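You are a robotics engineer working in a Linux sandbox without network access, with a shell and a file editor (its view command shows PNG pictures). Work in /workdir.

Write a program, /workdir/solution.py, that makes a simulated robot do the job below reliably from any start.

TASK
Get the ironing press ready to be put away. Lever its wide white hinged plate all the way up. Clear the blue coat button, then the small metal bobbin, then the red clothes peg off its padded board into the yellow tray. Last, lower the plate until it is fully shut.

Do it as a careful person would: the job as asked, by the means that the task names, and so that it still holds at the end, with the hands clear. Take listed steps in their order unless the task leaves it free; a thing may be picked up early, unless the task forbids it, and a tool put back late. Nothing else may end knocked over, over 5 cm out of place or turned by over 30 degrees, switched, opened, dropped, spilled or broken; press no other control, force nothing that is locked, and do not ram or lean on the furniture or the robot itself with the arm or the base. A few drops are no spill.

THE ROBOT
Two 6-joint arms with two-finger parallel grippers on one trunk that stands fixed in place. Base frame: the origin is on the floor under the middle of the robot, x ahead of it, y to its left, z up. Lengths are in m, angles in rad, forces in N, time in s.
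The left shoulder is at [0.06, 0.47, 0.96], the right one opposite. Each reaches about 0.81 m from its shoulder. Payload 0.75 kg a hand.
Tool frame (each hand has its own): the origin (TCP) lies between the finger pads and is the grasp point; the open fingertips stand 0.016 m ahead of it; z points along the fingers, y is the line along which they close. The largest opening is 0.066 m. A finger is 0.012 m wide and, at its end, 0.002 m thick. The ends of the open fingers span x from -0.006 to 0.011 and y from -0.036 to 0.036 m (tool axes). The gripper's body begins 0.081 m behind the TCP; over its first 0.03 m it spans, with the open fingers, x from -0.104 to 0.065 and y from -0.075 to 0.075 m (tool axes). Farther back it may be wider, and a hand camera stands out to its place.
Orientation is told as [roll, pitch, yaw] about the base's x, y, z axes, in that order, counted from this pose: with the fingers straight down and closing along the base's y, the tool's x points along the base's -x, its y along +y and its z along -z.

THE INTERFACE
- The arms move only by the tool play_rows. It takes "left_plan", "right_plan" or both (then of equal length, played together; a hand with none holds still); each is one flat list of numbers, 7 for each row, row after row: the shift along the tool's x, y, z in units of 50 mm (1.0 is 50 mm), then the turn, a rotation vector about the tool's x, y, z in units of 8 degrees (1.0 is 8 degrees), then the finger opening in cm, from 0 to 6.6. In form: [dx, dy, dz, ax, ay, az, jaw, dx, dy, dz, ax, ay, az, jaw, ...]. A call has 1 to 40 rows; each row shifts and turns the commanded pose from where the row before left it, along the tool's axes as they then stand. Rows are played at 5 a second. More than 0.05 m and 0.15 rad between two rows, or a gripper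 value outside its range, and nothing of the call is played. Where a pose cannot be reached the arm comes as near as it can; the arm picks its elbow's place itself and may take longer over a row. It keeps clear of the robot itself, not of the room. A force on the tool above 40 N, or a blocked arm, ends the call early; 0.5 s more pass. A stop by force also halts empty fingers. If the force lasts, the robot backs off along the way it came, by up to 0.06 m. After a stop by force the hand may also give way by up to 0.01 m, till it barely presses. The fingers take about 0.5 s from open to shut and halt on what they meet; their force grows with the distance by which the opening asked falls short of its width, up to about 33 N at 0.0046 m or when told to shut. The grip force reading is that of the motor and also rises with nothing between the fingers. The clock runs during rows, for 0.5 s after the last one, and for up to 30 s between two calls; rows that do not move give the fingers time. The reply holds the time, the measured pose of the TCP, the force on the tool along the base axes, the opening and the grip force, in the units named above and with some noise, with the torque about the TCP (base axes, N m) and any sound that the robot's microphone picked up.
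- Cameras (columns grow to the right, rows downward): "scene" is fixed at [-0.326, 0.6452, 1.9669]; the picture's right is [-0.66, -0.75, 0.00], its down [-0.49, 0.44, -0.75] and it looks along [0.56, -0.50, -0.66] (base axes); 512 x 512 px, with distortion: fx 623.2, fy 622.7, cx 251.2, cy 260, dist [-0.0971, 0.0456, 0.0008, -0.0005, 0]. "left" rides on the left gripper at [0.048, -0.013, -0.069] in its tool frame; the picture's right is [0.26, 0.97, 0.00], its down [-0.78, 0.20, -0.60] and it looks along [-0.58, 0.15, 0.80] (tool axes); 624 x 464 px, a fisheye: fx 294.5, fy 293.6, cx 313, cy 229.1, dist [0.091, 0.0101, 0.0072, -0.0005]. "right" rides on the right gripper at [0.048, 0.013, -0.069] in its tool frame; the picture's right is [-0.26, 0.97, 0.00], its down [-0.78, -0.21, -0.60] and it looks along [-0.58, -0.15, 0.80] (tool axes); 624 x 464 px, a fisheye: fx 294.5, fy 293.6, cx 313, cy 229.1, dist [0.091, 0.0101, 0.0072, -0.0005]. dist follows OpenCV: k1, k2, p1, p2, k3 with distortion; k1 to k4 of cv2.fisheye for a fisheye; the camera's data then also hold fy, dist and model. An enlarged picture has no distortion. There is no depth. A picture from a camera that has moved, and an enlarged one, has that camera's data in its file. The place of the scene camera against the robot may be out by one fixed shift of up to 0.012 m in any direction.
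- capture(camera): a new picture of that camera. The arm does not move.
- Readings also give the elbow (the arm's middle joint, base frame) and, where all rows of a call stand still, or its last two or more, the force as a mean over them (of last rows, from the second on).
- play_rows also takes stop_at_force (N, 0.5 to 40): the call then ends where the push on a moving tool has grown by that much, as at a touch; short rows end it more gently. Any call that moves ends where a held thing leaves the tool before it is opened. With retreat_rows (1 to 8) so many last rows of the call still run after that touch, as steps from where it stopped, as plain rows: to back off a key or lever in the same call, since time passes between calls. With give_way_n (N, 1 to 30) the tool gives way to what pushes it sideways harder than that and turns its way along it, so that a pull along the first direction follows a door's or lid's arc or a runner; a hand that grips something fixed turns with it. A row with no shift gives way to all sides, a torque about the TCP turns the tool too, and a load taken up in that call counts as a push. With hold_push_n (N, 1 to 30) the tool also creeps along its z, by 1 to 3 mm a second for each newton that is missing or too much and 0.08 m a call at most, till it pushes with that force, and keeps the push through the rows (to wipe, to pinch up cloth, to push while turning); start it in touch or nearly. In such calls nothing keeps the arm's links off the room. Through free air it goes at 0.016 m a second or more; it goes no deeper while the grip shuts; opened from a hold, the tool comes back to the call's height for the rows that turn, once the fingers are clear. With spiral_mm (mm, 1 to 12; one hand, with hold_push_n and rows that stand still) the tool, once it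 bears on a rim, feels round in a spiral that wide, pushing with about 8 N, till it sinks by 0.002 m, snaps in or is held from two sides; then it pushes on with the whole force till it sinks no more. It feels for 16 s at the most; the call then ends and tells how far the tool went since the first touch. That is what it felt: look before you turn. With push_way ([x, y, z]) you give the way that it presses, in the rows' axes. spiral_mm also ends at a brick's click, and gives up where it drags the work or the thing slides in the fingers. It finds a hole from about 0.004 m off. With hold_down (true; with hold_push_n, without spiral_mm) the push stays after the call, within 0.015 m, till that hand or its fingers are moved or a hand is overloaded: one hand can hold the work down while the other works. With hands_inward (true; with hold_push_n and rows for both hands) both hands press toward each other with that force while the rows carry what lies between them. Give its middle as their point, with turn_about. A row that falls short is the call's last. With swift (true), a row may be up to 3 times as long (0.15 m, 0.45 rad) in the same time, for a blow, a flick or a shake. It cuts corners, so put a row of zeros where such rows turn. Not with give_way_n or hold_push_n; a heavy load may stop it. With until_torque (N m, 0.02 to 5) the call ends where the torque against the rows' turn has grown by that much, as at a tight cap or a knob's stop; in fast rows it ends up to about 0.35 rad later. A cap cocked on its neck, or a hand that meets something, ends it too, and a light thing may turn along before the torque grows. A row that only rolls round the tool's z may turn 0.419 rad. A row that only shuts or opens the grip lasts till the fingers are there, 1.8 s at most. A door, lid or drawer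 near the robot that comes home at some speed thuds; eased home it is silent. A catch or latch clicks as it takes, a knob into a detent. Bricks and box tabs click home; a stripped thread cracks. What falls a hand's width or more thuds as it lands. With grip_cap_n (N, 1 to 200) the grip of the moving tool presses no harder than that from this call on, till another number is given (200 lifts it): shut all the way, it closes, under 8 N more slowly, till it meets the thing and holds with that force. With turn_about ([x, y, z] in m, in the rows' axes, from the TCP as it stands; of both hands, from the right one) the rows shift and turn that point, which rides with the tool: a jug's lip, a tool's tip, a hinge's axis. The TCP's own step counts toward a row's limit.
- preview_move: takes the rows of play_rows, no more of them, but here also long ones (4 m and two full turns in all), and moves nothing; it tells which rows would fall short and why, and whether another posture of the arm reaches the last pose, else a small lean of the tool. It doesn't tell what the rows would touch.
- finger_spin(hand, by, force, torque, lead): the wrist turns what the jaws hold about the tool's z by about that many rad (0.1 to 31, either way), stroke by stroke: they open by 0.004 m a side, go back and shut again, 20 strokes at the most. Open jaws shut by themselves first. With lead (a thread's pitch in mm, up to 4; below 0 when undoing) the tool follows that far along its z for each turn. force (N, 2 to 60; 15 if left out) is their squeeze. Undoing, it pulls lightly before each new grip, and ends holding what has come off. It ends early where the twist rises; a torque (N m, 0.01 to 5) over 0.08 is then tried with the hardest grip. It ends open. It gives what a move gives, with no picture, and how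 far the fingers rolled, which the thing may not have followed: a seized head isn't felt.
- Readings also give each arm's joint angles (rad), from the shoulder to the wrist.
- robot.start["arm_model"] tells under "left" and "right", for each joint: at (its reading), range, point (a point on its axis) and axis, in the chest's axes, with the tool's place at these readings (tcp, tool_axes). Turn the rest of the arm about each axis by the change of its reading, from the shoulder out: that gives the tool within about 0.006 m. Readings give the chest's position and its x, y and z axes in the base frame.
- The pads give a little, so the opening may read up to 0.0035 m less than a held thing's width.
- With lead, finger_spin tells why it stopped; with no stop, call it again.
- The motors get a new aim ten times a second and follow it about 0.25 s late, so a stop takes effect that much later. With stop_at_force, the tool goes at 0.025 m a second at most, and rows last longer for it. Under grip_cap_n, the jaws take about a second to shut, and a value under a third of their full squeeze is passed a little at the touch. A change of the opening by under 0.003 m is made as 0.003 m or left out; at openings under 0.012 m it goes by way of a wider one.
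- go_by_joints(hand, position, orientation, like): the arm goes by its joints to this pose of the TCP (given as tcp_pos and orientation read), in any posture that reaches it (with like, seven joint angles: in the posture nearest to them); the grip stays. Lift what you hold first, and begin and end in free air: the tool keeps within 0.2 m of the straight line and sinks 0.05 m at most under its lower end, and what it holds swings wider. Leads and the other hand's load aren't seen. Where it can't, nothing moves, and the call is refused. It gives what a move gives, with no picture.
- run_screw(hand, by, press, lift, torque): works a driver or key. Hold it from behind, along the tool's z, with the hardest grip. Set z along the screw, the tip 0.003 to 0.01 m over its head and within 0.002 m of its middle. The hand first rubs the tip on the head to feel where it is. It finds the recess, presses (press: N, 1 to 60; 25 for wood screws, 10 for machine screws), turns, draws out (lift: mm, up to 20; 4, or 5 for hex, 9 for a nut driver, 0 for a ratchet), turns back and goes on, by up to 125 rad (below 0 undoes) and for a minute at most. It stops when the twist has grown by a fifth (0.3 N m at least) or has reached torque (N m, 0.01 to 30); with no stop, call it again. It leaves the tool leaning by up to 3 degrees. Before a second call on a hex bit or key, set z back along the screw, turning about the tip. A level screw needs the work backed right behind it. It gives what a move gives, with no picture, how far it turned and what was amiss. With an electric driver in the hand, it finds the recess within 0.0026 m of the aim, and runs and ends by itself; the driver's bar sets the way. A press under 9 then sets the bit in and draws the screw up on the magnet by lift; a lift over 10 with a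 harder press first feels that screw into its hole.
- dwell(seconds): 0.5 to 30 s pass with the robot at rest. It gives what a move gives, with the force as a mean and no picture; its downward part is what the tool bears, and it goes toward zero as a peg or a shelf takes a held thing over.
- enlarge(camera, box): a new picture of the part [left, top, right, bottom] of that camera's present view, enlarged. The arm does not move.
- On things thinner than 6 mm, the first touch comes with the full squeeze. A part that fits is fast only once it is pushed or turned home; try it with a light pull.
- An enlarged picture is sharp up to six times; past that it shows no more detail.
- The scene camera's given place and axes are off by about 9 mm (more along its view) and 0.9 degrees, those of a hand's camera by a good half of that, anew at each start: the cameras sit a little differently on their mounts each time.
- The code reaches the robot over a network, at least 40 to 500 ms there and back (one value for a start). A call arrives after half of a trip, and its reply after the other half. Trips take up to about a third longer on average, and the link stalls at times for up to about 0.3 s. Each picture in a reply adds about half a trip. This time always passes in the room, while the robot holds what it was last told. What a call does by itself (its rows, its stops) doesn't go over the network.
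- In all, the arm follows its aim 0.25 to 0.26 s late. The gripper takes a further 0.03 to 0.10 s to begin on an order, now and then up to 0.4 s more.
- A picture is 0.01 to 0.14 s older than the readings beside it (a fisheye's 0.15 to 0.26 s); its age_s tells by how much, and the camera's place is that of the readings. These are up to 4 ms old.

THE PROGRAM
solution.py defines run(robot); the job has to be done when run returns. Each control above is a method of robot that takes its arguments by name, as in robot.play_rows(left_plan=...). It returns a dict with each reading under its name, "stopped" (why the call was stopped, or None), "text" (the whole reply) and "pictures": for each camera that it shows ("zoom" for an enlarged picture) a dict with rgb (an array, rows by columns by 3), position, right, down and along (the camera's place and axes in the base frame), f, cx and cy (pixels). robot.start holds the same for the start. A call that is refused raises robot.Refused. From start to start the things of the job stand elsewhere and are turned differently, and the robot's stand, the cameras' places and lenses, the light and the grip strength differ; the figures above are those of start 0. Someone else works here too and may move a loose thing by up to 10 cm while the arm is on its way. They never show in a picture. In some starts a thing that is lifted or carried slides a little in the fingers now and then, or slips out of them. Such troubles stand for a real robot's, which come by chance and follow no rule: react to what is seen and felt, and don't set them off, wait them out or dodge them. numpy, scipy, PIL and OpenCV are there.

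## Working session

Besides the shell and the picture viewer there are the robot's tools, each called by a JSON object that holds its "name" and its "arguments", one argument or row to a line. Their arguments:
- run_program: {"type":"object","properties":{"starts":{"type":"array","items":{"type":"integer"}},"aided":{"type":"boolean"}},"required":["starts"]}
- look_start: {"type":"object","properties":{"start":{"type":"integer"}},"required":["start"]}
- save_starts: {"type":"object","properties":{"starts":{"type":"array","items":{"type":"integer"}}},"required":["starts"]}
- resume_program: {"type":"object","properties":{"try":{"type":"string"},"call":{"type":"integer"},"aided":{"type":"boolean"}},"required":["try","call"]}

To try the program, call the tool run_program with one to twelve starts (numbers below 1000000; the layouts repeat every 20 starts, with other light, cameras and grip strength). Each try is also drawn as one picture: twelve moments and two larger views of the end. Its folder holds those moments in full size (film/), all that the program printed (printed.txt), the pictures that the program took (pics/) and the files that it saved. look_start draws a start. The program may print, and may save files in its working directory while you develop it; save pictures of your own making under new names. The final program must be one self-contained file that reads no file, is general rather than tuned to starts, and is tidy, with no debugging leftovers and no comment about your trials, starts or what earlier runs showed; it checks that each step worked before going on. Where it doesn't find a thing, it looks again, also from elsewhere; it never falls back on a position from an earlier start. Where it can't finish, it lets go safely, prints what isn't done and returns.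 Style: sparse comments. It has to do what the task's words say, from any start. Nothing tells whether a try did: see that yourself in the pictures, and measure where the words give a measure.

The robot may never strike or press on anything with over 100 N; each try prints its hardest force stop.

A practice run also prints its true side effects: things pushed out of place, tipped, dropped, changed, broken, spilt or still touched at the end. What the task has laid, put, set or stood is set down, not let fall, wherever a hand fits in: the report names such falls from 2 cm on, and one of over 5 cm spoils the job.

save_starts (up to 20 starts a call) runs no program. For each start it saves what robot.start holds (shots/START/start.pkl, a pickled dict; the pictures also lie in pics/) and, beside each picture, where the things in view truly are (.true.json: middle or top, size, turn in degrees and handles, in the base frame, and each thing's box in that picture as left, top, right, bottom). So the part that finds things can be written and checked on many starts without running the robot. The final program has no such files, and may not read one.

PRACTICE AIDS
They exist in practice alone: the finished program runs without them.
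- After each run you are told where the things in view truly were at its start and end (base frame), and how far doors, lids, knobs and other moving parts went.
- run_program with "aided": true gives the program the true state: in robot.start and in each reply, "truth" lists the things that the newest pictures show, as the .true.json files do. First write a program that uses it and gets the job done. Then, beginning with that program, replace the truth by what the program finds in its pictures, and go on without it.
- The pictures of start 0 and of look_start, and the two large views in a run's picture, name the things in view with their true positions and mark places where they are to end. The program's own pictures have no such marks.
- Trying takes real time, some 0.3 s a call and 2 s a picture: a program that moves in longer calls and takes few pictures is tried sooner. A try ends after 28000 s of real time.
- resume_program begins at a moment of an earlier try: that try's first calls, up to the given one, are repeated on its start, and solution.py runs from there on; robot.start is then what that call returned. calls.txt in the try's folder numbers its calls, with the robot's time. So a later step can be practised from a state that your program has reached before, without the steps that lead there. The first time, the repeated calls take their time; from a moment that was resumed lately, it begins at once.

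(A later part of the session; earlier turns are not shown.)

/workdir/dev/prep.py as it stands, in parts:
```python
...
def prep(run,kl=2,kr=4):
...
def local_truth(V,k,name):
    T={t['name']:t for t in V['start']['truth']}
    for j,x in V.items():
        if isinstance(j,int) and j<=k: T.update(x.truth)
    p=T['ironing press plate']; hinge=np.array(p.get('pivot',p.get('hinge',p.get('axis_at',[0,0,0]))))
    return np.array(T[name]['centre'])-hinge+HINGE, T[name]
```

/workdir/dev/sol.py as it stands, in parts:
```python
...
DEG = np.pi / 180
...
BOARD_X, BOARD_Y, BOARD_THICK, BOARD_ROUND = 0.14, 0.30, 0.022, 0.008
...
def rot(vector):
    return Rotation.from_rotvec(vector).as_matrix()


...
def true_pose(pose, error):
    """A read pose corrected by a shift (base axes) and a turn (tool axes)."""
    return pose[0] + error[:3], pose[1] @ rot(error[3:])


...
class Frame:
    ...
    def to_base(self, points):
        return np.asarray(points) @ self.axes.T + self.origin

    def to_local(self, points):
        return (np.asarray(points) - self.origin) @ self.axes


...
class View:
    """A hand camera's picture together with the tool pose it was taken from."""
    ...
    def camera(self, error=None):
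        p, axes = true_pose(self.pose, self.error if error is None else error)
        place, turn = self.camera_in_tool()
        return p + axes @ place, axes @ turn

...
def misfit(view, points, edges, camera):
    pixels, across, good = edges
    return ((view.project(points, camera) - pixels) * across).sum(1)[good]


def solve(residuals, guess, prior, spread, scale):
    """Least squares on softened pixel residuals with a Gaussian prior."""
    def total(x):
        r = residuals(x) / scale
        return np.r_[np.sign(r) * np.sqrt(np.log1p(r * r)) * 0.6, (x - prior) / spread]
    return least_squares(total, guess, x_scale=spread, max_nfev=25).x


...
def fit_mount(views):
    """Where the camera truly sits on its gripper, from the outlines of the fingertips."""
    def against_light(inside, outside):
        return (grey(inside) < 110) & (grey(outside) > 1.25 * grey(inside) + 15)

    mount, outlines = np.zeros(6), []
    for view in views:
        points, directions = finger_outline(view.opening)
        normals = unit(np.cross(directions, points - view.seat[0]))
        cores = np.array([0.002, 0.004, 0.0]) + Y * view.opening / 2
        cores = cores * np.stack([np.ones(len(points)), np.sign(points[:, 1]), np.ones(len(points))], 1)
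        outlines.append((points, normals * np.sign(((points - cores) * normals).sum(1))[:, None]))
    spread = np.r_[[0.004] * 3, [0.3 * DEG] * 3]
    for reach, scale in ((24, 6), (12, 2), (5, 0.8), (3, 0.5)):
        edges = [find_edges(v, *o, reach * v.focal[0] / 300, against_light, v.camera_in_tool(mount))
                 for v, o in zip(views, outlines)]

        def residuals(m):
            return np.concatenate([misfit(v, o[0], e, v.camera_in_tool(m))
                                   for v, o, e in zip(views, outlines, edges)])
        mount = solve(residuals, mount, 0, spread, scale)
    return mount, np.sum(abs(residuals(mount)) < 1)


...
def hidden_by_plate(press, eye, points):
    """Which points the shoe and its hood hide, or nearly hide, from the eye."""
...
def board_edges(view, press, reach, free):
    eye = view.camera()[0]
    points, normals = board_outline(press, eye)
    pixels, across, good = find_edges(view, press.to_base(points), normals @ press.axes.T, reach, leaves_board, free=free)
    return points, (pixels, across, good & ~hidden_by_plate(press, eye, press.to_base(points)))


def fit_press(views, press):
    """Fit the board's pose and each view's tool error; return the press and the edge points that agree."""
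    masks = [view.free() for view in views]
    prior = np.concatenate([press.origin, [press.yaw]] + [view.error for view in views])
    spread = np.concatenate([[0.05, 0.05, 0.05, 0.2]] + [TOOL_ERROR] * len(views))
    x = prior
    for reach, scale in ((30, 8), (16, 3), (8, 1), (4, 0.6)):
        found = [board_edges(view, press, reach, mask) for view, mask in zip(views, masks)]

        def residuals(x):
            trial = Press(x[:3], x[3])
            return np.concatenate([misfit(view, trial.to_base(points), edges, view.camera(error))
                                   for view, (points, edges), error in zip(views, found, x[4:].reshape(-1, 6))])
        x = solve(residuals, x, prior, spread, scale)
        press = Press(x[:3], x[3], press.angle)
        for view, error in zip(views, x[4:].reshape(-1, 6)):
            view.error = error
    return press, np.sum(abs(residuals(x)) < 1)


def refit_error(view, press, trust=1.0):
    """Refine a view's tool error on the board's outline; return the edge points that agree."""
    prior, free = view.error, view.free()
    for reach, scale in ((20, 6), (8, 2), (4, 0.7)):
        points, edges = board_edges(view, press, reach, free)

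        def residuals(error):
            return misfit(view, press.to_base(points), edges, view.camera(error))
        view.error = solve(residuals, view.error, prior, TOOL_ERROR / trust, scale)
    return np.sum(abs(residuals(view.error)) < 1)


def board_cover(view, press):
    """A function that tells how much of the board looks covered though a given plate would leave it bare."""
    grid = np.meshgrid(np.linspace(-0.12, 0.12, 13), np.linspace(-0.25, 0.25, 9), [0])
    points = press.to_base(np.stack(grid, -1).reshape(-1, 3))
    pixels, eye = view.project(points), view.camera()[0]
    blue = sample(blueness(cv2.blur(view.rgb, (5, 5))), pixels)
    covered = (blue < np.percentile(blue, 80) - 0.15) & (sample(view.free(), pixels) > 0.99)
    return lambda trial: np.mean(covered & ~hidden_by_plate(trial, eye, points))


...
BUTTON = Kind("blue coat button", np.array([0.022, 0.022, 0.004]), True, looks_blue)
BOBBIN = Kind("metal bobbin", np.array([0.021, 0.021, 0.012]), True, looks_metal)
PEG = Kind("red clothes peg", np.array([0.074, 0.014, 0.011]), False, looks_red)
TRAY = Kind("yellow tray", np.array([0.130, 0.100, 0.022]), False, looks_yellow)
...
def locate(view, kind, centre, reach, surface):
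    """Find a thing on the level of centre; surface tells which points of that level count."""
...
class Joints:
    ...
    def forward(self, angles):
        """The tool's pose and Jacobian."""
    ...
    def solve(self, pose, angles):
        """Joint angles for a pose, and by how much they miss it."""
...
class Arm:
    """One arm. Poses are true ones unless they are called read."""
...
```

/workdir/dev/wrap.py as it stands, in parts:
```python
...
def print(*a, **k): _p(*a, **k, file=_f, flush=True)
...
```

```bash
cd /workdir; cat src/d_arm.py src/f_job.py src/z_run.py
```

```text
FRICTION_LAG = np.array([0.005, 0.013, 0.008, 0.003, 0.007, 0.005])
SOFTNESS = 1 / np.array([150, 125, 300, 70, 110, np.inf])
SAG = 0.005 * Z


def difference(goal, pose):
    return np.r_[goal[0] - pose[0], rotvec(goal[1] @ pose[1].T)]


def nudged(pose, twist):
    return pose[0] + twist[:3], rot(twist[3:]) @ pose[1]


def shifted(pose, shift):
    return pose[0] + shift, pose[1]


class Joints:
    """Kinematics of one arm."""

    def __init__(self, start, hand):
        model = start["arm_model"][hand]
        chest, axes = np.array(start["chest position"]), np.array(start["chest axes"])
        self.used = np.ptp(model["range"], axis=1) > 0.1
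        self.zero, self.range = np.array(model["at"])[self.used], np.array(model["range"])[self.used]
        self.points = np.array(model["point"])[self.used] @ axes + chest
        self.axes = unit(np.array(model["axis"])[self.used] @ axes)
        self.tool = np.array(model["tcp"]) @ axes + chest, (np.array(model["tool_axes"]) @ axes).T

    def forward(self, angles):
        """The tool's pose and Jacobian."""
        turn, shift, points, axes = np.eye(3), np.zeros(3), [], []
        for point, axis, own in zip(self.points, self.axes, rot(self.axes * (angles - self.zero)[:, None])):
            points.append(turn @ point + shift)
            axes.append(turn @ axis)
            shift, turn = shift + turn @ (point - own @ point), turn @ own
        tcp = turn @ self.tool[0] + shift
        return (tcp, turn @ self.tool[1]), np.vstack([np.cross(axes, tcp - points).T, np.transpose(axes)])

    def solve(self, pose, angles):
        """Joint angles for a pose, and by how much they miss it."""
        weight = np.r_[1, 1, 1, 0.2, 0.2, 0.2]
        for _ in range(40):
            reached, jacobian = self.forward(angles)
            miss, jacobian = difference(pose, reached) * weight, jacobian * weight[:, None]
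            if np.linalg.norm(miss) < 3e-5:
                break
            step = jacobian.T @ np.linalg.solve(jacobian @ jacobian.T + 1e-4 * np.eye(6), miss)
            angles = np.clip(angles + step * min(1, 0.3 / abs(step).max()), *self.range.T)
        return angles, np.linalg.norm(miss)


class Arm:
    """One arm. Poses are true ones unless they are called read."""

    def __init__(self, robot, hand):
        self.robot, self.hand, self.joints = robot, hand, Joints(robot.start, hand)
        self.side = 1 if hand == "left" else -1
        self.mount, self.error = np.zeros(6), np.zeros(6)
        self.lag = np.array([-FRICTION_LAG, FRICTION_LAG])
        self.jaw = OPEN
        self.take(robot.start)
        self.aim = self.read

    def take(self, reply):
        self.read, self.width = read_pose(reply, self.hand), reply[self.hand + "_width"]
        self.force = np.array(reply[self.hand + "_contact_force"])
        self.angles = self.joints.solve(self.read, np.array(reply[self.hand + "_joint angles"])[self.joints.used])[0]

    @property
    def pose(self):
        return true_pose(self.read, self.error)

    def as_read(self, pose):
        return pose[0] - self.error[:3], pose[1] @ rot(-self.error[3:])

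    def view(self, picture=None):
        picture = picture or self.robot.capture(camera=self.hand)["pictures"][self.hand]
        return View(picture, self.read, self.width, self.mount, self.error)

    def play(self, aims, step=0.03, rest=1, **limits):
        """Send the aim through these read poses; tell whether it got to the end."""
        rows, last = [], self.aim
        for aim in aims:
            twist = difference(aim, last)
            count = int(max(np.linalg.norm(twist[:3]) / step, np.linalg.norm(twist[3:]) / (3.5 * step))) + 1
            for _ in range(count):
                rows.append((np.r_[twist[:3] @ last[1] / 0.05, twist[3:] @ last[1] / (8 * DEG)] / count,
                             nudged(last, twist / count)))
                last = rows[-1][1]
        rows += [(np.zeros(6), last)] * rest
        for first in range(0, len(rows), 40):
            batch = rows[first:first + 40]
            plan = [float(value) for row, _ in batch for value in (*row, 100 * self.jaw)]
            reply = self.robot.play_rows(**{self.hand + "_plan": plan}, **limits)
            self.take(reply)
            self.aim = batch[-1][1]
            if reply["stopped"] or "out of reach" in reply["text"]:
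                self.aim = self.read
                return False
        return True

    def lead(self):
        """How far each joint's aim lies beyond the joint."""
        return np.clip(self.joints.solve(self.aim, self.angles)[0] - self.angles, -0.03, 0.03)

    def go(self, *poses, step=0.03, within=None, touch=False, **limits):
        """Move through poses, leading each joint by what its friction holds back."""
        via, goal = [self.as_read(pose) for pose in poses[:-1]], self.as_read(poses[-1])
        for _ in range(4):
            before = self.angles
            for pose in via:
                before = self.joints.solve(pose, before)[0]
            angles = self.joints.solve(goal, before)[0]
            turn = angles - before
            lead = np.where(abs(turn) > 0.0015, np.where(turn > 0, self.lag[1], self.lag[0]), self.lead())
            if not self.play(via + [nudged(goal, self.joints.forward(angles)[1] @ lead)], step, **limits):
                return False
            if not touch:
                lead = self.lead()
                ways = [lead < self.lag.mean(0), lead > self.lag.mean(0)] & (abs(self.angles - before) > 0.004)
                self.lag += 0.5 * ways * (lead - self.lag)
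            via = []
            if within is None or np.linalg.norm(self.read[0] - goal[0]) < within:
                break
        return True

    def push(self, poses, forces, **limits):
        """Move through close poses while the tool exerts these forces."""
        angles, aims = self.angles, []
        turn = self.joints.solve(self.as_read(poses[-1]), angles)[0] - angles
        friction = self.lag.mean(0) + np.clip(turn / 0.01, -1, 1) * np.diff(self.lag, axis=0)[0] / 2
        for pose, force in zip(poses, forces):
            angles = self.joints.solve(self.as_read(pose), angles)[0]
            jacobian = self.joints.forward(angles)[1]
            aims.append(nudged(self.as_read(pose), jacobian @ (friction + SOFTNESS * (force @ jacobian[:3]))))
        return self.play(aims, rest=0, **limits)

    def set_jaw(self, opening, **limits):
        self.jaw = opening
        for _ in range(4):
            before = self.width
            self.play([], rest=3, **limits)
            if abs(self.width - before) < 0.001 or abs(self.width - opening) < 0.001:
                break

    def relax(self):
        self.play([shifted(self.read, SAG)], step=0.015)

    def to_wrist(self, pose):
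        """From the shoulder to the wrist."""
        hand = np.linalg.norm(self.joints.tool[0] - self.joints.points[4])
        return pose[0] - hand * pose[1][:, 2] - self.joints.points[1]


GRIP_ASIDE, GRIP_DEPTH = -0.065, 0.004
BAR_WIDTH_AT_TCP, FINGER_TAPER = 0.0155, 0.21
ELBOW_STEP, SLACK = 0.0025, np.array([0.02, 0.015, 0.02, 0.12, 0.12, 0.12])
SWINGS = np.linspace(-0.2, 1.2, 15)


class Job:
    def __init__(self, robot):
        self.left, self.right = Arm(robot, "left"), Arm(robot, "right")
        self.robot, self.press, self.push = robot, None, 12.0

    def stand_back(self, arm):
        y, lean = (0.2, 30) if arm is self.left else (-0.25, 35)
        arm.jaw = OPEN
        arm.go((np.array([0.25, y, 1.2]), leaning(-arm.side * 35 * DEG, lean * DEG)))

    def survey(self):
        views = []
        for arm in (self.left, self.right):
            first = arm.view(self.robot.start["pictures"][arm.hand])
            self.stand_back(arm)
            views.append(arm.view())
            arm.mount = views[-1].mount = fit_mount([first, views[-1]])[0]
        press = search_press(views)
        press.angle = 25 * DEG
        self.press, _ = fit_press(views, press)
        self.press.angle = plate_angle(views, self.press, -3 * DEG, 65 * DEG)
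        self.left.error, self.right.error = (view.error for view in views)

    def look_at_plate(self, expected):
        view = self.left.view()
        self.press.angle = expected
        if expected > 30 * DEG:
            refit_error(view, self.press)
            self.left.error = view.error
        angle = plate_angle([view], self.press, expected - 9 * DEG, expected + 9 * DEG)
        print('   look: expected %.1f seen %s true %s score %.2f' % (expected / DEG, angle and round(angle / DEG, 1), self.robot.truth.get('ironing press plate', {}).get('now'), plate_angle.score.max()))
        self.press.angle = expected if angle is None else angle

    def handle_pose(self, angle, swing, depth=GRIP_DEPTH):
        """The right tool on the bar. As swing grows, the wrist comes round towards the shoulder."""
        turn = rot(Y * (42 - 47 * swing) * DEG) @ rot(Z * (37 * swing - 10) * DEG)
        axes = self.press.axes @ turn @ np.array([-Y, -Z, X]).T
        return self.press.from_plate(BAR + GRIP_ASIDE * Y, angle) + depth * axes[:, 2], axes

    def stretches(self, angle, lead=0.0):
        return np.array([np.linalg.norm(self.right.to_wrist(shifted(self.handle_pose(angle, s), lead))) for s in SWINGS])

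    def swing_for(self, angle, stretch, lead=0.0):
        return np.interp(-stretch, -self.stretches(angle, lead), SWINGS)

    def last_stretch(self):
        return np.linalg.norm(self.right.to_wrist(self.handle_pose(PLATE_TRAVEL, 1.0)))

    def stretch(self, pose):
        return np.linalg.norm(self.right.to_wrist(pose))

    def bar_depth(self):
        return (BAR_WIDTH_AT_TCP - self.right.width) / FINGER_TAPER

    def held_bar(self):
        tcp, axes = self.right.pose
        return tcp - np.clip(self.bar_depth(), -0.01, 0.025) * axes[:, 2]

    def report(self, tag):
        arm = self.right
        print(tag, 'held %.1f true %s' % (self.press.angle_at(self.held_bar()) / DEG, self.robot.truth.get('ironing press plate', {}).get('now')), 'F', np.round(arm.force).astype(int), 'w', arm.width, '%.2f' % arm.angles[2])

    def take_handle(self, stretch):
        arm, angle = self.right, self.press.angle
        self.swing = self.swing_for(angle, stretch)
        axes = self.handle_pose(angle, self.swing)[1]
        clear = -0.009 * (axes[:, 1] @ self.press.axes @ rot(Y * angle) @ X) * axes[:, 1]
        arm.jaw = 0.056
        arm.go(shifted(self.handle_pose(angle, self.swing, -0.075), clear))
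        depth = 0.0
        for _ in range(5):
            arm.go(shifted(self.handle_pose(angle, self.swing, depth), clear), step=0.015, within=0.005)
            arm.set_jaw(0.0, grip_cap_n=15)
            self.report('grip %.2f' % self.swing)
            if 0.008 < arm.width < 0.02 and abs(self.bar_depth() - GRIP_DEPTH) < 0.007:
                break
            depth += 0.012 if arm.width < 0.008 else -0.012 if arm.width > 0.02 else GRIP_DEPTH - self.bar_depth()
            arm.set_jaw(0.045)
        self.look_at_plate(angle)
        self.learn_bar()

    def learn_bar(self):
        shift = (self.press.from_plate(BAR, self.press.angle) - self.held_bar()) @ self.press.axes
        self.right.error[:3] += self.press.axes @ (shift * [1, 0, 1])
        print('   shift', shift * 1000)

    def lift(self):
        """Lift with the elbow bending all the way: its friction then takes from the force reading."""
        arm, angle, swing = self.right, self.press.angle, self.swing
        push, aside, stalls = 0.0, 0.0, 0
        for _ in range(30):
            goal = angle + np.clip(PLATE_TRAVEL + 1 * DEG - angle, 1.5 * DEG, 3 * DEG) if push else angle
            nominal = self.handle_pose(angle, swing)
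            further = self.swing_for(goal, self.stretch(nominal) - ELBOW_STEP)
            if further > (1.0 if angle < PLATE_TRAVEL - 4 * DEG else 1.15):
                break
            offset = np.clip(difference(arm.pose, nominal), -SLACK, SLACK)
            rows = line([angle, swing, push], [goal, further, push or self.push], 6)[1:]
            q = arm.angles
            done = arm.push([nudged(self.handle_pose(a, s), offset) for a, s, _ in rows],
                            [p * self.press.tangent(a) + aside * self.press.axes[:, 1] for a, _, p in rows])
            before, angle = angle, self.press.angle_at(self.held_bar())
            print('goal %.1f push %.1f aside %.1f sw %.2f' % (goal / DEG, rows[-1, 2], aside, further), np.round((arm.angles - q) * 1000).astype(int)[:3], np.round(offset * 1000).astype(int), end=' '); self.report('')
            stalls = stalls + 1 if push and angle - before < 0.5 * DEG else 0
            if not done or (stalls >= 2 and angle > PLATE_TRAVEL - 3 * DEG):
                break
            if angle - before > 2 * DEG:
                self.push = push
            push = min(rows[-1, 2] + 1.5 * (goal - angle) / DEG, 32.0)
            swing = self.swing_for(angle, self.stretch(nominal) - ELBOW_STEP)
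            aside = np.clip(aside + 0.4 * (arm.force @ self.press.axes[:, 1] - 20), 0, 8)
        arm.push([arm.pose], [3 * self.press.tangent(angle)])
        self.report('relaxed')
        self.press.angle = angle
        return stalls >= 2

    def raise_plate(self):
        for _ in range(4):
            self.take_handle(min(0.546, self.last_stretch() + 0.06))
            stopped = self.lift()
            self.leave_handle(1)
            self.look_at_plate(self.press.angle)
            if self.press.angle > PLATE_TRAVEL - (2.0 if stopped else 0.3) * DEG:
                break

    def leave_handle(self, way):
        """Let go with the finger that could move the plate back the farther from the bar."""
        arm = self.right
        arm.set_jaw(0.024)
        tcp, axes = arm.pose
        arm.jaw = 0.05
        beside = tcp - way * 0.011 * axes[:, 1] - 0.01 * axes[:, 2]
        arm.go((beside, axes), step=0.005)
        self.report('opened')
        arm.go((beside - 0.065 * axes[:, 2], axes), step=0.015)
        self.report('left')
        self.stand_back(arm)

    def lower_plate(self):
        arm = self.right
        self.take_handle(max(0.51, self.stretches(self.press.angle)[-1] + 0.005))
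        start, swing = self.press.angle, self.swing
        for low, high in ((0, 0.4), (0.4, 0.8), (0.8, 1)):
            arm.play([arm.as_read(self.handle_pose(start + part * (-3 * DEG - start), swing + part * (0.25 - swing))) for part in np.linspace(low, high, 24)[1:]])
            self.report('down')
        arm.relax()
        self.leave_handle(-1)
        self.look_at_plate(0.0)
        arm.view()


def run(robot):
    job = Job(robot)
    job.survey()
    print(job.press.origin * 1000, job.press.yaw / DEG, job.press.angle / DEG)
    job.raise_plate()
    job.look_at_plate(PLATE_TRAVEL)
    job.right.view()
    job.lower_plate()
```

```bash
cd /workdir; cat dev/prep.py dev/data.py dev/t30.py dev/t29.py; ls runs/008_start1 runs/008_start7 runs/014_start3 | head -150; cat runs/014_start3/log.txt
```

```text
from data import *
def prep(run,kl=2,kr=4):
    V=load(run); fn='/workdir/dev/cache_%s.pkl'%run
    if os.path.exists(fn): c=pickle.load(open(fn,'rb'))
    else:
        views=[V[kl],V[kr]]
        for v in views: v.mount=fit_mount([V[v.hand],v])[0]
        press=search_press(views); press.angle=25*DEG; press,_=fit_press(views,press)
        c=dict(origin=press.origin,yaw=press.yaw,**{v.hand:(v.mount,v.error) for v in views}); pickle.dump(c,open(fn,'wb'))
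    for k,v in V.items():
        if k!='start': v.mount,v.error=(a.copy() for a in c[v.hand])
    return V,Press(c['origin'],c['yaw'],25*DEG)
def local_truth(V,k,name):
    T={t['name']:t for t in V['start']['truth']}
    for j,x in V.items():
        if isinstance(j,int) and j<=k: T.update(x.truth)
    p=T['ironing press plate']; hinge=np.array(p.get('pivot',p.get('hinge',p.get('axis_at',[0,0,0]))))
    return np.array(T[name]['centre'])-hinge+HINGE, T[name]
import sys, glob, pickle, time; sys.path.insert(0,'/workdir/dev')
import os; os.system('cat /workdir/src/*.py > /workdir/dev/sol.py')
from sol import *
np.set_printoptions(precision=1, suppress=True, linewidth=200)
def load(run):
    run=glob.glob('/workdir/runs/'+run)[0]; out={}; last=None
    for f in sorted(glob.glob(run+'/rec*.pkl')):
        n,kw,r=pickle.load(open(f,'rb')); i=int(f[-7:-4])
        if 'left_tcp_pos' in r: last=r
        def mk(h,pic):
            v=View(pic,read_pose(last,h),last[h+'_width'],np.zeros(6),np.zeros(6)); v.hand=h; v.truth={t['name']:t for t in r.get('truth',[])}; v.rep=last; return v
        if n=='start':
            out['start']=r
            for h in ('left','right'):
                if h in r['pictures']: out[h]=mk(h,r['pictures'][h])
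        elif n in('capture','enlarge') and kw['camera']!='scene': out[i]=mk(kw['camera'],list(r['pictures'].values())[0])
    return out
def show(ims,cols=3,w=None):
    ims=[np.clip(i,0,255).astype(np.uint8) for i in ims]
    if w: ims=[cv2.resize(i,(w,w*i.shape[0]//i.shape[1]),interpolation=cv2.INTER_AREA) for i in ims]
    H=max(i.shape[0] for i in ims); W=max(i.shape[1] for i in ims)
    ims=[np.pad(i,((0,H-i.shape[0]),(0,W-i.shape[1]),(0,0))) for i in ims]
    while len(ims)%cols: ims.append(np.zeros_like(ims[0]))
    cv2.imwrite('/workdir/pics/v.png',np.vstack([np.hstack(ims[i:i+cols]) for i in range(0,len(ims),cols)])[:,:,::-1])
def dots(im,uv,col=(255,0,255),r=1):
    for u in np.asarray(uv).reshape(-1,2):
        if abs(u).max()<5000: cv2.circle(im,(int(round(u[0]*4)),int(round(u[1]*4))),r*4,col,-1,cv2.LINE_AA,2)
S7=[1,2,3,5,7,8,10,11,14,16,18,19]
from prep import *
names={BUTTON.name:'coat button',BOBBIN.name:'empty bobbin',PEG.name:'clothes peg',TRAY.name:'battery tray'}
for run,ks in (('008_start1',(32,34,39,44,49,51,56,59,61)),('008_start7',(30,32,37,42,47,52,57,62,64))):
    V,press=prep(run); press.angle=60*DEG; K=Joints(V['start'],'left'); e=None; obs={}
    piv=np.array([t for t in V['start']['truth'] if t['name']=='ironing press plate'][0]['pivot']); tp=Press(piv-HINGE,0,60*DEG)
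    board=lambda p,eye:(abs(press.to_local(p))[...,:2]<[BOARD_X+.006,BOARD_Y+.006]).all(-1)
    for k in ks:
        v=V[k]
        if e is None: refit_error(v,press); e=v.error
        v.error=e.copy(); o=[]
        for kind in (BUTTON,BOBBIN,PEG):
            tr,T=local_truth(V,k,names[kind.name]); th=locate(v,kind,press.to_base([0,0,0]),.3,board)
            if th is not None and np.linalg.norm(press.to_local(th.origin)-tr)<.1 and th.score>.46 and not(kind is BOBBIN and k in(56,59)): o.append((np.array(T['centre']),v.project(th.origin+Z*kind.size[2]/2)))
        obs[k]=o; v.q=K.solve(v.pose,np.array(v.rep['left_joint angles'])[K.used])[0]; v.J=K.forward(v.q)[1]
    def err(v,x):
        tw=v.J@x[6:]; return np.r_[tw[:3]+x[:3], tw[3:]@v.pose[1]+x[3:6]]
    for name,sp in (('A',np.r_[TOOL_ERROR*2,[1e-6]*6]),('B',np.r_[[1e-6]*6,[.04]*6]),('C',np.r_[TOOL_ERROR,[.03]*6])):
        x=np.zeros(12); found={}
        for it,(reach,scale) in enumerate(((0,6),(25,4),(12,2),(6,1))):
            if reach:
                for k in ks: V[k].error=err(V[k],x); found[k]=board_edges(V[k],tp,reach,V[k].free())
            def res(x,split=False):
                a=[np.concatenate([V[k].project(p,V[k].camera(err(V[k],x)))-u for p,u in obs[k]]+[[]]) for k in ks]
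                b=[misfit(V[k],tp.to_base(found[k][0]),found[k][1],V[k].camera(err(V[k],x))) for k in found]
                return (a,b) if split else np.concatenate(a*3+b)
            x=solve(res,x,0,sp,scale)
        a,b=res(x,True)
        print(run,name,x[:6]*[1e3,1e3,1e3,57,57,57],x[6:]*57,'\n   items',[int(np.sqrt(np.mean(r**2))) if len(r) else -1 for r in a],'edges',['%.1f/%d'%(np.median(abs(r)),len(r)) for r in b])
    for k in ks: print('    ',k,np.round(V[k].q,2).tolist())
from prep import *
names={BUTTON.name:'coat button',BOBBIN.name:'empty bobbin',PEG.name:'clothes peg',TRAY.name:'battery tray'}
for run,ks in (('008_start1',(32,34,39,44,49,51,56,59,61)),('008_start7',(30,32,37,42,47,52,57,62,64))):
    V,press=prep(run); press.angle=60*DEG; e=None
    board=lambda p,eye:(abs(press.to_local(p))[...,:2]<[BOARD_X-.006,BOARD_Y-.006]).all(-1)&~hidden_by_plate(press,eye,p)
    for k in ks:
        v=V[k]
        if e is None: refit_error(v,press); e=v.error
        for refit in (0,1):
            v.error=e.copy(); n=refit_error(v,press) if refit else 0; out=[]; t0=time.time()
            for kind in (BUTTON,BOBBIN,PEG,TRAY):
                tr,T=local_truth(V,k,names[kind.name])
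                if kind is TRAY: th=locate(v,kind,press.to_base([-.25,.15,TABLE_Z]),.3,lambda p,eye:True)
                else: th=locate(v,kind,press.to_base([0,0,0]),.3,board)
                out.append('   -   ' if th is None else '%3.0f %3.0f%s (%.2f)'%(*((press.to_local(th.origin)-tr)*1000)[:2],'' if kind.round else ' %3.0fd'%(((th.yaw-press.yaw)/DEG-T['yaw']+90)%180-90),th.score))
            print(run[-6:],k,n,' | '.join(out),'de',(v.error-e)*[1e3,1e3,1e3,57,57,57] if refit else '%.1fs'%(time.time()-t0))
runs/008_start1:
calls.txt
film
film.png
pics
printed.txt
rec000.pkl
rec001.pkl
rec002.pkl
rec003.pkl
rec004.pkl
rec005.pkl
rec006.pkl
rec007.pkl
rec008.pkl
rec009.pkl
rec010.pkl
rec011.pkl
rec012.pkl
rec013.pkl
rec014.pkl
rec015.pkl
rec016.pkl
rec017.pkl
rec018.pkl
rec019.pkl
rec020.pkl
rec021.pkl
rec022.pkl
rec023.pkl
rec024.pkl
rec025.pkl
rec026.pkl
rec027.pkl
rec028.pkl
rec029.pkl
rec030.pkl
rec031.pkl
rec032.pkl
rec033.pkl
rec034.pkl
rec035.pkl
rec036.pkl
rec037.pkl
rec038.pkl
rec039.pkl
rec040.pkl
rec041.pkl
rec042.pkl
rec043.pkl
rec044.pkl
rec045.pkl
rec046.pkl
rec047.pkl
rec048.pkl
rec049.pkl
rec050.pkl
rec051.pkl
rec052.pkl
rec053.pkl
rec054.pkl
rec055.pkl
rec056.pkl
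rec057.pkl
rec058.pkl
rec059.pkl
rec060.pkl
rec061.pkl
solution.py

runs/008_start7:
calls.txt
film
film.png
pics
printed.txt
rec000.pkl
rec001.pkl
rec002.pkl
rec003.pkl
rec004.pkl
rec005.pkl
rec006.pkl
rec007.pkl
rec008.pkl
rec009.pkl
rec010.pkl
rec011.pkl
rec012.pkl
rec013.pkl
rec014.pkl
rec015.pkl
rec016.pkl
rec017.pkl
rec018.pkl
rec019.pkl
rec020.pkl
rec021.pkl
rec022.pkl
rec023.pkl
rec024.pkl
rec025.pkl
rec026.pkl
rec027.pkl
rec028.pkl
rec029.pkl
rec030.pkl
rec031.pkl
rec032.pkl
rec033.pkl
rec034.pkl
rec035.pkl
rec036.pkl
rec037.pkl
rec038.pkl
rec039.pkl
rec040.pkl
rec041.pkl
rec042.pkl
rec043.pkl
rec044.pkl
rec045.pkl
rec046.pkl
rec047.pkl
rec048.pkl
rec049.pkl
rec050.pkl
rec051.pkl
rec052.pkl
rec053.pkl
rec054.pkl
rec055.pkl
rec056.pkl
rec057.pkl
rec058.pkl
rec059.pkl
rec060.pkl
rec061.pkl
rec062.pkl
rec063.pkl
rec064.pkl
solution.py

runs/014_start3:
calls.txt
film
film.png
log.txt
pics
printed.txt
grip -0.20 held 23.2 true 23.2 F [11 10  0] w 0.0174 1.08
grip -0.20 held 23.4 true 22.9 F [4 4 1] w 0.0142 1.11
   look: expected 25.2 seen 23.7 true 22.9 score 1.68
   shift [-6.2 67.5  3.8]
goal 23.7 push 12.0 aside 0.0 sw -0.19 [ 1 -3  7] [ 1 -3 -2 -2  6 -1]  held 23.7 true 22.8 F [ 4 17 -3] w 0.0142 1.12
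goal 26.7 push 12.0 aside 0.0 sw -0.11 [ -2 -16   4] [ 2 -3 -2 -5  9 -7]  held 25.1 true 24.2 F [ 0 18 -9] w 0.0143 1.12
goal 28.1 push 14.4 aside 0.0 sw -0.07 [ -4 -31   1] [  2  -3  -2  -6  16 -14]  held 28.2 true 27.3 F [ 2 20 -7] w 0.0144 1.13
goal 31.2 push 14.2 aside 0.0 sw 0.01 [ -7 -24  -2] [  1  -3  -1  -7  24 -27]  held 31.1 true 30.1 F [ -6  11 -11] w 0.0145 1.12
goal 34.1 push 14.5 aside 0.0 sw 0.08 [-12 -26  -2] [  0  -4   0  -9  33 -39]  held 34.6 true 33.6 F [ 3 24 -1] w 0.0146 1.12
goal 37.6 push 13.7 aside 1.4 sw 0.17 [-15 -24   3] [  0  -4   0 -17  45 -47]  held 38.0 true 37.0 F [ 3 21  0] w 0.0146 1.12
goal 41.0 push 13.1 aside 1.6 sw 0.26 [-18 -17   0] [ -1  -5   0 -25  53 -54]  held 41.0 true 40.0 F [-2 13 -5] w 0.0145 1.12
goal 44.0 push 13.1 aside 0.0 sw 0.34 [-23 -14   1] [ -1  -5   0 -32  64 -61]  held 44.2 true 43.3 F [-3 13 -5] w 0.0144 1.13
goal 47.2 push 12.7 aside 0.0 sw 0.44 [-29 -13   7] [  0  -6   0 -41  73 -70]  held 47.5 true 46.5 F [ 2 20  2] w 0.0143 1.13
goal 50.5 push 12.3 aside 0.1 sw 0.54 [-33 -10  11] [  0  -7   0 -46  81 -79]  held 50.5 true 49.5 F [ 2 17  0] w 0.014 1.14
goal 53.5 push 12.2 aside 0.0 sw 0.64 [-41  -6  12] [  2  -8   0 -50  88 -87]  held 53.8 true 52.6 F [ 5 20  3] w 0.0137 1.16
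goal 56.8 push 11.9 aside 0.0 sw 0.77 [-48  -3  17] [  4  -8  -1 -52  97 -97]  held 57.0 true 55.6 F [ 3 14 -1] w 0.0134 1.17
goal 60.0 push 11.6 aside 0.0 sw 0.92 [-60  -3  34] [   5  -10   -1  -53  109 -110]  held 60.1 true 58.3 F [ 5 17  3] w 0.0131 1.21
goal 61.6 push 11.5 aside 0.0 sw 1.05 [-46   0  31] [   7  -10    0  -55  118 -117]  held 61.7 true 59.7 F [ 2 13  0] w 0.0128 1.24
relaxed held 61.7 true 59.7 F [-12  -8  -6] w 0.0128 1.24
opened held 64.5 true 59.7 F [14 13  0] w 0.0498 1.24
left held 57.3 true 59.7 F [14 13  5] w 0.0498 1.52
   look: expected 61.7 seen 58.3 true 59.7 score 1.48
grip 0.58 held 60.6 true 59.1 F [0 2 7] w 0.0179 1.02
grip 0.58 held 59.8 true 58.6 F [0 0 5] w 0.013 0.96
grip 0.58 held 58.8 true 57.7 F [2 0 0] w 0.0138 1.00
   look: expected 58.3 seen 56.7 true 57.7 score 1.47
   shift [ -9.3  63.1 -10.2]
goal 56.7 push 11.6 aside 0.0 sw 0.59 [-5 -4 14] [ 4  3 -1 -5  4  6]  held 56.9 true 57.8 F [ 7 20  7] w 0.0138 1.01
goal 59.9 push 11.2 aside 0.0 sw 0.71 [-43   0  22] [ 4  3 -2 -4  7  3]  held 59.4 true 60.0 F [-7  4 -1] w 0.0136 1.04
goal 61.0 push 12.0 aside 0.0 sw 0.77 [-23   3  19] [ 6  3 -3 -7  7  9]  held 59.7 true 60.0 F [-15  -1  -8] w 0.0123 1.06
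goal 61.2 push 13.9 aside 0.0 sw 0.79 [-27   8  18] [ 12   5  -4 -10 -11  36]  held 60.0 true 60.0 F [-9  3 -5] w 0.0109 1.07
relaxed held 59.9 true 60.0 F [-5 -5 -4] w 0.0107 1.07
opened held 63.5 true 59.9 F [18 18  4] w 0.0497 1.08
left held 56.4 true 59.9 F [16 14  6] w 0.0497 1.38
   look: expected 60.0 seen 58.8 true 59.9 score 1.50
```

```bash
cd /workdir; cp -r src dev/src_014
python3 - <<'E'
import re
p='src/b_view.py'; s=open(p).read()
s=s.replace('''    """Least squares on softened pixel residuals with a Gaussian prior."""''','''    """Least squares on softened pixel residuals with a Gaussian prior: the solution and its covariance."""''')
s=s.replace('''    return least_squares(total, guess, x_scale=spread, max_nfev=25).x
''','''    fit = least_squares(total, guess, x_scale=spread, max_nfev=25)
    return fit.x, np.linalg.inv(fit.jac.T @ fit.jac)
''')
s=s.replace("mount = solve(residuals, mount, 0, spread, scale)","mount = solve(residuals, mount, 0, spread, scale)[0]")
open(p,'w').write(s)
p='src/c_press.py'; s=open(p).read()
s=s.replace("x = solve(residuals, x, prior, spread, scale)","x = solve(residuals, x, prior, spread, scale)[0]")
a=s.index("def refit_error"); b=s.index("def board_cover")
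s=s[:a]+'''def fit_error(view, press, modes):
    """How much of each mode of tool error the board's outline shows, with the covariance; None if it doesn't fit."""
    prior, free, amounts = view.error, view.free(), np.zeros(6)
    first = np.clip(2500 * np.linalg.norm(modes[3:]) / 3, 10, 30)
    for reach, scale in ((first, first / 4), (8, 2), (4, 0.7)):
        points, edges = board_edges(view, press, reach, free)

        def residuals(trial):
            return misfit(view, press.to_base(points), edges, view.camera(prior + modes @ trial))
        amounts, covariance = solve(residuals, amounts, 0, np.ones(6), scale)
        view.error = prior + modes @ amounts
    fit_error.n = np.sum(abs(residuals(amounts)) < 1), np.linalg.norm(amounts)  #dbg
    if np.sum(abs(residuals(amounts)) < 1) < 20 or np.linalg.norm(amounts) > 5:
        view.error = prior
        return None
    return amounts, covariance


'''+s[b:]
open(p,'w').write(s)
p='src/d_arm.py'; s=open(p).read()
s=s.replace('''SAG = 0.005 * Z
''','''SAG = 0.005 * Z
BIAS_SPREAD = np.r_[[0.006] * 3, [0.8 * DEG] * 3, np.array([1.2, 0.8, 0.8, 2.2, 2.2, 2.2]) * DEG]
BIAS_DRIFT = np.r_[[0.002] * 3, [0.6 * DEG] * 3, np.zeros(6)]
VIEW_SLACK = np.r_[[0.0005] * 3, [0.15 * DEG] * 3]
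''')
s=s.replace('''    """One arm. Poses are true ones unless they are called read."""''','''    """One arm. Poses are true ones unless they are called read.

    The two differ by a bias (a shift, a turn of the tool, an offset of each joint), kept in a Kalman filter.
    """''')
s=s.replace('''        self.mount, self.error = np.zeros(6), np.zeros(6)
''','''        self.mount, self.bias, self.doubt = np.zeros(6), np.zeros(12), np.diag(BIAS_SPREAD ** 2)
''')
s=s.replace('''        self.aim = self.read

    def take''','''        self.aim, self.learnt_at = self.read, self.angles

    def take''')
a=s.index("    @property\n    def pose"); b=s.index("    def play")
s=s[:a]+'''    def effect(self, angles):
        """The matrix that makes the tool's error out of the bias."""
        pose, jacobian = self.joints.forward(angles)
        return np.hstack([np.eye(6), np.vstack([jacobian[:3], pose[1].T @ jacobian[3:]])])

    @property
    def error(self):
        return self.effect(self.angles) @ self.bias

    @property
    def pose(self):
        return true_pose(self.read, self.error)

    def as_read(self, pose, near=None):
        angles = self.angles if near is None else near
        for _ in range(2):
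            error = self.effect(angles) @ self.bias
            read = pose[0] - error[:3], pose[1] @ rot(-error[3:])
            angles = self.joints.solve(read, angles)[0]
        return read, angles

    def error_modes(self, slack):
        """Independent modes of the tool's unknown error here, and what each tells of the bias."""
        self.doubt += np.diag(BIAS_DRIFT ** 2) * min(np.linalg.norm(self.angles - self.learnt_at), 1.0)
        self.learnt_at, effect = self.angles, self.effect(self.angles)
        modes = np.linalg.cholesky(effect @ self.doubt @ effect.T + np.diag(slack ** 2))
        return modes, np.linalg.solve(modes, effect @ self.doubt).T

    def calibrate(self, view, press):
        """Learn from the board's outline in a view taken here."""
        modes, gain = self.error_modes(VIEW_SLACK)
        fit = fit_error(view, press, modes)
        if fit:
            self.bias += gain @ fit[0]
            self.doubt -= gain @ (np.eye(6) - fit[1]) @ gain.T
        return fit is not None

    def feel(self, way, distance, spread):
        """Learn from a touch that the tool lies this much farther along a direction."""
        modes, gain = self.error_modes(VIEW_SLACK * 0.1)
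        seen = way @ modes[:3]
        gain = gain @ seen / np.sqrt(seen @ seen + spread ** 2)
        self.bias += gain * distance / np.sqrt(seen @ seen + spread ** 2)
        self.doubt -= np.outer(gain, gain)

    def view(self, picture=None):
        picture = picture or self.robot.capture(camera=self.hand)["pictures"][self.hand]
        return View(picture, self.read, self.width, self.mount, self.error)

'''+s[b:]
open(p,'w').write(s)
E
cat > dev/t31.py <<'E'
from prep import *
import sol
names={BUTTON.name:'coat button',BOBBIN.name:'empty bobbin',PEG.name:'clothes peg',TRAY.name:'battery tray'}
class R: pass
for run,ks in (('008_start1',(2,32,34,39,44,49,51,56,59,61)),('008_start7',(2,30,32,37,42,47,52,57,62,64))):
    V,press=prep(run); r=R(); r.start=V['start']; arm=Arm(r,'left'); arm.mount=V[2].mount
    board=lambda p,eye:(abs(press.to_local(p))[...,:2]<[BOARD_X-.006,BOARD_Y-.006]).all(-1)&~hidden_by_plate(press,eye,p)
    for k in ks:
        v=V[k]; arm.take(v.rep); out=[]
        if k>2: press.angle=60*DEG; v.error=arm.error
        else: 
            modes,gain=arm.error_modes(VIEW_SLACK); arm.bias+=gain@np.linalg.solve(modes,v.error)
        e=v.error.copy()
        for refit in (0,1):
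            if refit: ok=arm.calibrate(v,press); out.append('|| %d %d %.1f'%(ok,*fit_error.n))
            for kind in (BUTTON,BOBBIN,PEG):
                tr,T=local_truth(V,k,names[kind.name])
                th=locate(v,kind,press.to_base([0,0,0]),.3,board) if k>2 else None
                out.append('   -   ' if th is None else '%3.0f %3.0f'%(*((press.to_local(th.origin)-tr)*1000)[:2],))
        print(run[-6:],k,' | '.join(out),'de',(v.error-e)*[1e3,1e3,1e3,57,57,57])
    print(arm.bias*np.r_[[1e3]*3,[57]*9], np.sqrt(np.diag(arm.doubt))*np.r_[[1e3]*3,[57]*9])
E
cd dev; python3 t31.py
```

```text
start1 2    -    |    -    |    -    | || 1 74 0.1 |    -    |    -    |    -    de [-0.5 -0.4  0.4 -0.1 -0.   0. ]
start1 32  -2   4 |  -1   3 |  -2   2 | || 1 125 3.9 |   1  -1 |   2   0 |   1   0 de [-19.9  -5.8  -4.3  -2.3  -2.2   0.9]
start1 34  -2  -4 |  -3  -3 |  -2  -1 | || 1 88 1.7 |   3  -4 |   1  -3 |   1  -1 de [ 3.6  1.4  1.2  0.4 -0.  -0.4]
start1 39  -2 -11 |  -5  -7 |    -    | || 0 13 0.9 |  -2 -11 |  -5  -7 |    -    de [0. 0. 0. 0. 0. 0.]
start1 44  -1 -13 |  -3  -7 |    -    | || 0 19 1.4 |  -1 -13 |  -3  -7 |    -    de [0. 0. 0. 0. 0. 0.]
start1 49    -    |  -0  -9 |  -1  -7 | || 1 29 1.5 |    -    |   3  -8 |   3  -4 de [ 2.6  2.3  0.3 -0.4  0.2  0.5]
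start1 51    -    |   3  -8 |   4  -6 | || 1 29 0.6 |    -    |   1  -6 |   4  -4 de [ 0.2  0.8 -0.8  0.1 -0.   0. ]
start1 56   2 -25 |   1 -16 |   2 -10 | || 1 39 1.6 |   1 -10 |  -0  -7 |   1  -6 de [-0.3  1.2 -2.1  0.   1.3 -0.5]
start1 59   1 -11 |  -0  -7 |   1  -6 | || 1 28 0.4 |   1 -13 |  -0  -7 |   1  -4 de [ 0.3 -0.1  0.2 -0.   0.   0.1]
start1 61   1   2 |   2   3 |    -    | || 1 57 0.9 |   3  -1 |   2   0 |    -    de [-0.5 -0.6 -0.2  0.7 -0.4 -0.1]
[-22.   -4.3  -6.3  -1.1  -0.   -0.    0.9  -0.3   0.2  -3.5  -0.7  -1.6] [3.7 3.2 3.7 0.4 0.4 1.  0.5 0.5 0.6 0.3 0.6 1. ]
start7 2    -    |    -    |    -    | || 1 78 0.4 |    -    |    -    |    -    de [-0.2  2.   1.5  0.3 -0.1  0. ]
start7 30  10 -21 |   6 -15 |   3  -7 | || 1 127 4.0 |   1   0 |   1   0 |  -1   1 de [ 26.5  -1.3 -13.3   0.5   2.4  -0.8]
start7 32   1  12 |  -0  11 |  -3  10 | || 1 83 2.6 |   1   0 |  -0   0 |  -1   1 de [-2.2 -7.5  3.5  0.1 -0.2  0.5]
start7 37   3   9 |    -    |    -    | || 0 13 1.7 |   3   9 |    -    |    -    de [0. 0. 0. 0. 0. 0.]
start7 42   1   9 |  10   4 |    -    | || 0 13 1.0 |   1   9 |  10   4 |    -    de [0. 0. 0. 0. 0. 0.]
start7 47  -0   9 |   1  11 |    -    | || 0 18 0.7 |  -0   9 |   1  11 |    -    de [0. 0. 0. 0. 0. 0.]
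start7 52  -2   9 |    -    |    -    | || 0 12 0.3 |  -2   9 |    -    |    -    de [0. 0. 0. 0. 0. 0.]
start7 57  -4  25 |  -4  24 |  -3  16 | || 1 21 1.9 |  -2   3 |  -1   6 |  -1   4 de [ 2.6 -2.   4.2  0.1 -2.   0.3]
start7 62  -2   1 |  -1   4 |  -1   4 | || 0 18 0.6 |  -2   1 |  -1   4 |  -1   4 de [0. 0. 0. 0. 0. 0.]
start7 64   9  -7 |   8  -7 |    -    | || 1 46 1.3 |    -    |   1  -0 |    -    de [-0.2  0.3 -1.  -0.1  1.1 -0.2]
[28.5 -6.  -0.7  0.6  0.3  0.7 -2.   0.5 -0.1  4.   2.5  0.1] [3.8 3.9 4.1 0.5 0.5 1.  0.7 0.5 0.6 0.4 0.6 1. ]
```

```bash
cd /workdir
sed -i 's/^BIAS_SPREAD = np.r_\[\[0.006\] \* 3/BIAS_SPREAD = np.r_[[0.02, 0.012, 0.012]/' src/d_arm.py; grep -n "^BIAS" src/d_arm.py; cd dev; python3 t31.py
```

```text
4:BIAS_SPREAD = np.r_[[0.02, 0.012, 0.012], [0.8 * DEG] * 3, np.array([1.2, 0.8, 0.8, 2.2, 2.2, 2.2]) * DEG]
5:BIAS_DRIFT = np.r_[[0.002] * 3, [0.6 * DEG] * 3, np.zeros(6)]
start1 2    -    |    -    |    -    | || 1 74 0.2 |    -    |    -    |    -    de [-1.5 -1.1  0.8 -0.2 -0.   0. ]
start1 32  -2   4 |  -1   3 |  -2   2 | || 1 120 2.2 |   1  -1 |   2   0 |  -0   0 de [-19.9  -4.6  -6.5  -2.2  -2.4   0.9]
start1 34  -2  -1 |  -3   0 |  -3   0 | || 1 89 1.3 |   1  -1 |   0   0 |  -0   0 de [ 2.8  0.7  1.8  0.2  0.  -0.3]
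start1 39  -0  -4 |  -2  -1 |    -    | || 0 15 0.7 |  -0  -4 |  -2  -1 |    -    de [0. 0. 0. 0. 0. 0.]
start1 44  -0  -4 |  -2  -1 |    -    | || 0 18 0.7 |  -0  -4 |  -2  -1 |    -    de [0. 0. 0. 0. 0. 0.]
start1 49    -    |  -2  -3 |  -0  -1 | || 1 34 0.8 |    -    |   1  -3 |   1  -3 de [ 1.4 -0.8  0.6 -0.3  0.3  0.1]
start1 51    -    |  -0  -3 |   3  -3 | || 1 29 0.7 |    -    |   0   0 |   1  -1 de [ 0.1  1.8 -0.9  0.2 -0.2 -0. ]
start1 56  -1  -7 |  -2  -3 |  -0  -1 | || 1 38 0.3 |  -0  -4 |  -2  -1 |  -0   0 de [ 0.   0.3 -0.3 -0.2  0.3 -0.1]
start1 59  -1  -5 |  -2  -1 |  -2   2 | || 1 35 0.3 |   1  -5 |  -2  -1 |  -0   2 de [ 0.3 -0.1  0.1  0.  -0.   0. ]
start1 61   3  -1 |   2   2 |    -    | || 1 56 0.5 |   3  -1 |   2   0 |    -    de [ 0.1  0.4  0.6  0.4 -0.  -0. ]
[-31.9  -7.2  -6.1  -0.9  -0.    0.4  -0.5   0.1   0.   -3.6  -1.1  -2.6] [4.1 3.4 4.1 0.4 0.4 1.  0.6 0.5 0.6 0.3 0.6 1. ]
start7 2    -    |    -    |    -    | || 1 77 0.4 |    -    |    -    |    -    de [ 0.3  2.9  1.7  0.4 -0.1  0. ]
start7 30  10 -21 |   8 -13 |   3  -7 | || 1 124 2.0 |   1   0 |   1  -1 |  -1   1 de [ 26.7  -1.5 -12.8   0.6   2.4  -0.8]
start7 32   1   5 |   1   5 |  -2   5 | || 1 84 1.2 |   2  -1 |  -0  -1 |  -1   1 de [-1.4 -4.3  3.6  0.1  0.1  0.2]
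start7 37   1   0 |  12  -2 |    -    | || 0 12 0.7 |   1   0 |  12  -2 |    -    de [0. 0. 0. 0. 0. 0.]
start7 42   1   0 |   9  -3 |    -    | || 0 9 0.8 |   1   0 |   9  -3 |    -    de [0. 0. 0. 0. 0. 0.]
start7 47  -0  -0 |   1   3 |    -    | || 0 19 0.7 |  -0  -0 |   1   3 |    -    de [0. 0. 0. 0. 0. 0.]
start7 52   0  -2 |    -    |    -    | || 0 7 0.3 |   0  -2 |    -    |    -    de [0. 0. 0. 0. 0. 0.]
start7 57  -3   6 |  -4   6 |  -4   1 | || 0 18 1.1 |  -3   6 |  -4   6 |  -4   1 de [0. 0. 0. 0. 0. 0.]
start7 62  -3   4 |  -4   6 |  -4  -1 | || 0 12 1.9 |  -3   4 |  -4   6 |  -4  -1 de [0. 0. 0. 0. 0. 0.]
start7 64   2  -1 |   1  -2 |    -    | || 1 48 0.4 |   2  -1 |   1  -2 |    -    de [ 0.7 -1.5 -0.1 -0.1  0.2 -0. ]
[37.7 -2.3 -2.   0.6  0.7 -0.2 -0.  -0.   0.1  3.1  2.8  1.6] [5.1 5.6 5.6 0.8 0.9 1.  0.9 0.6 0.6 0.8 0.9 1.1]
```

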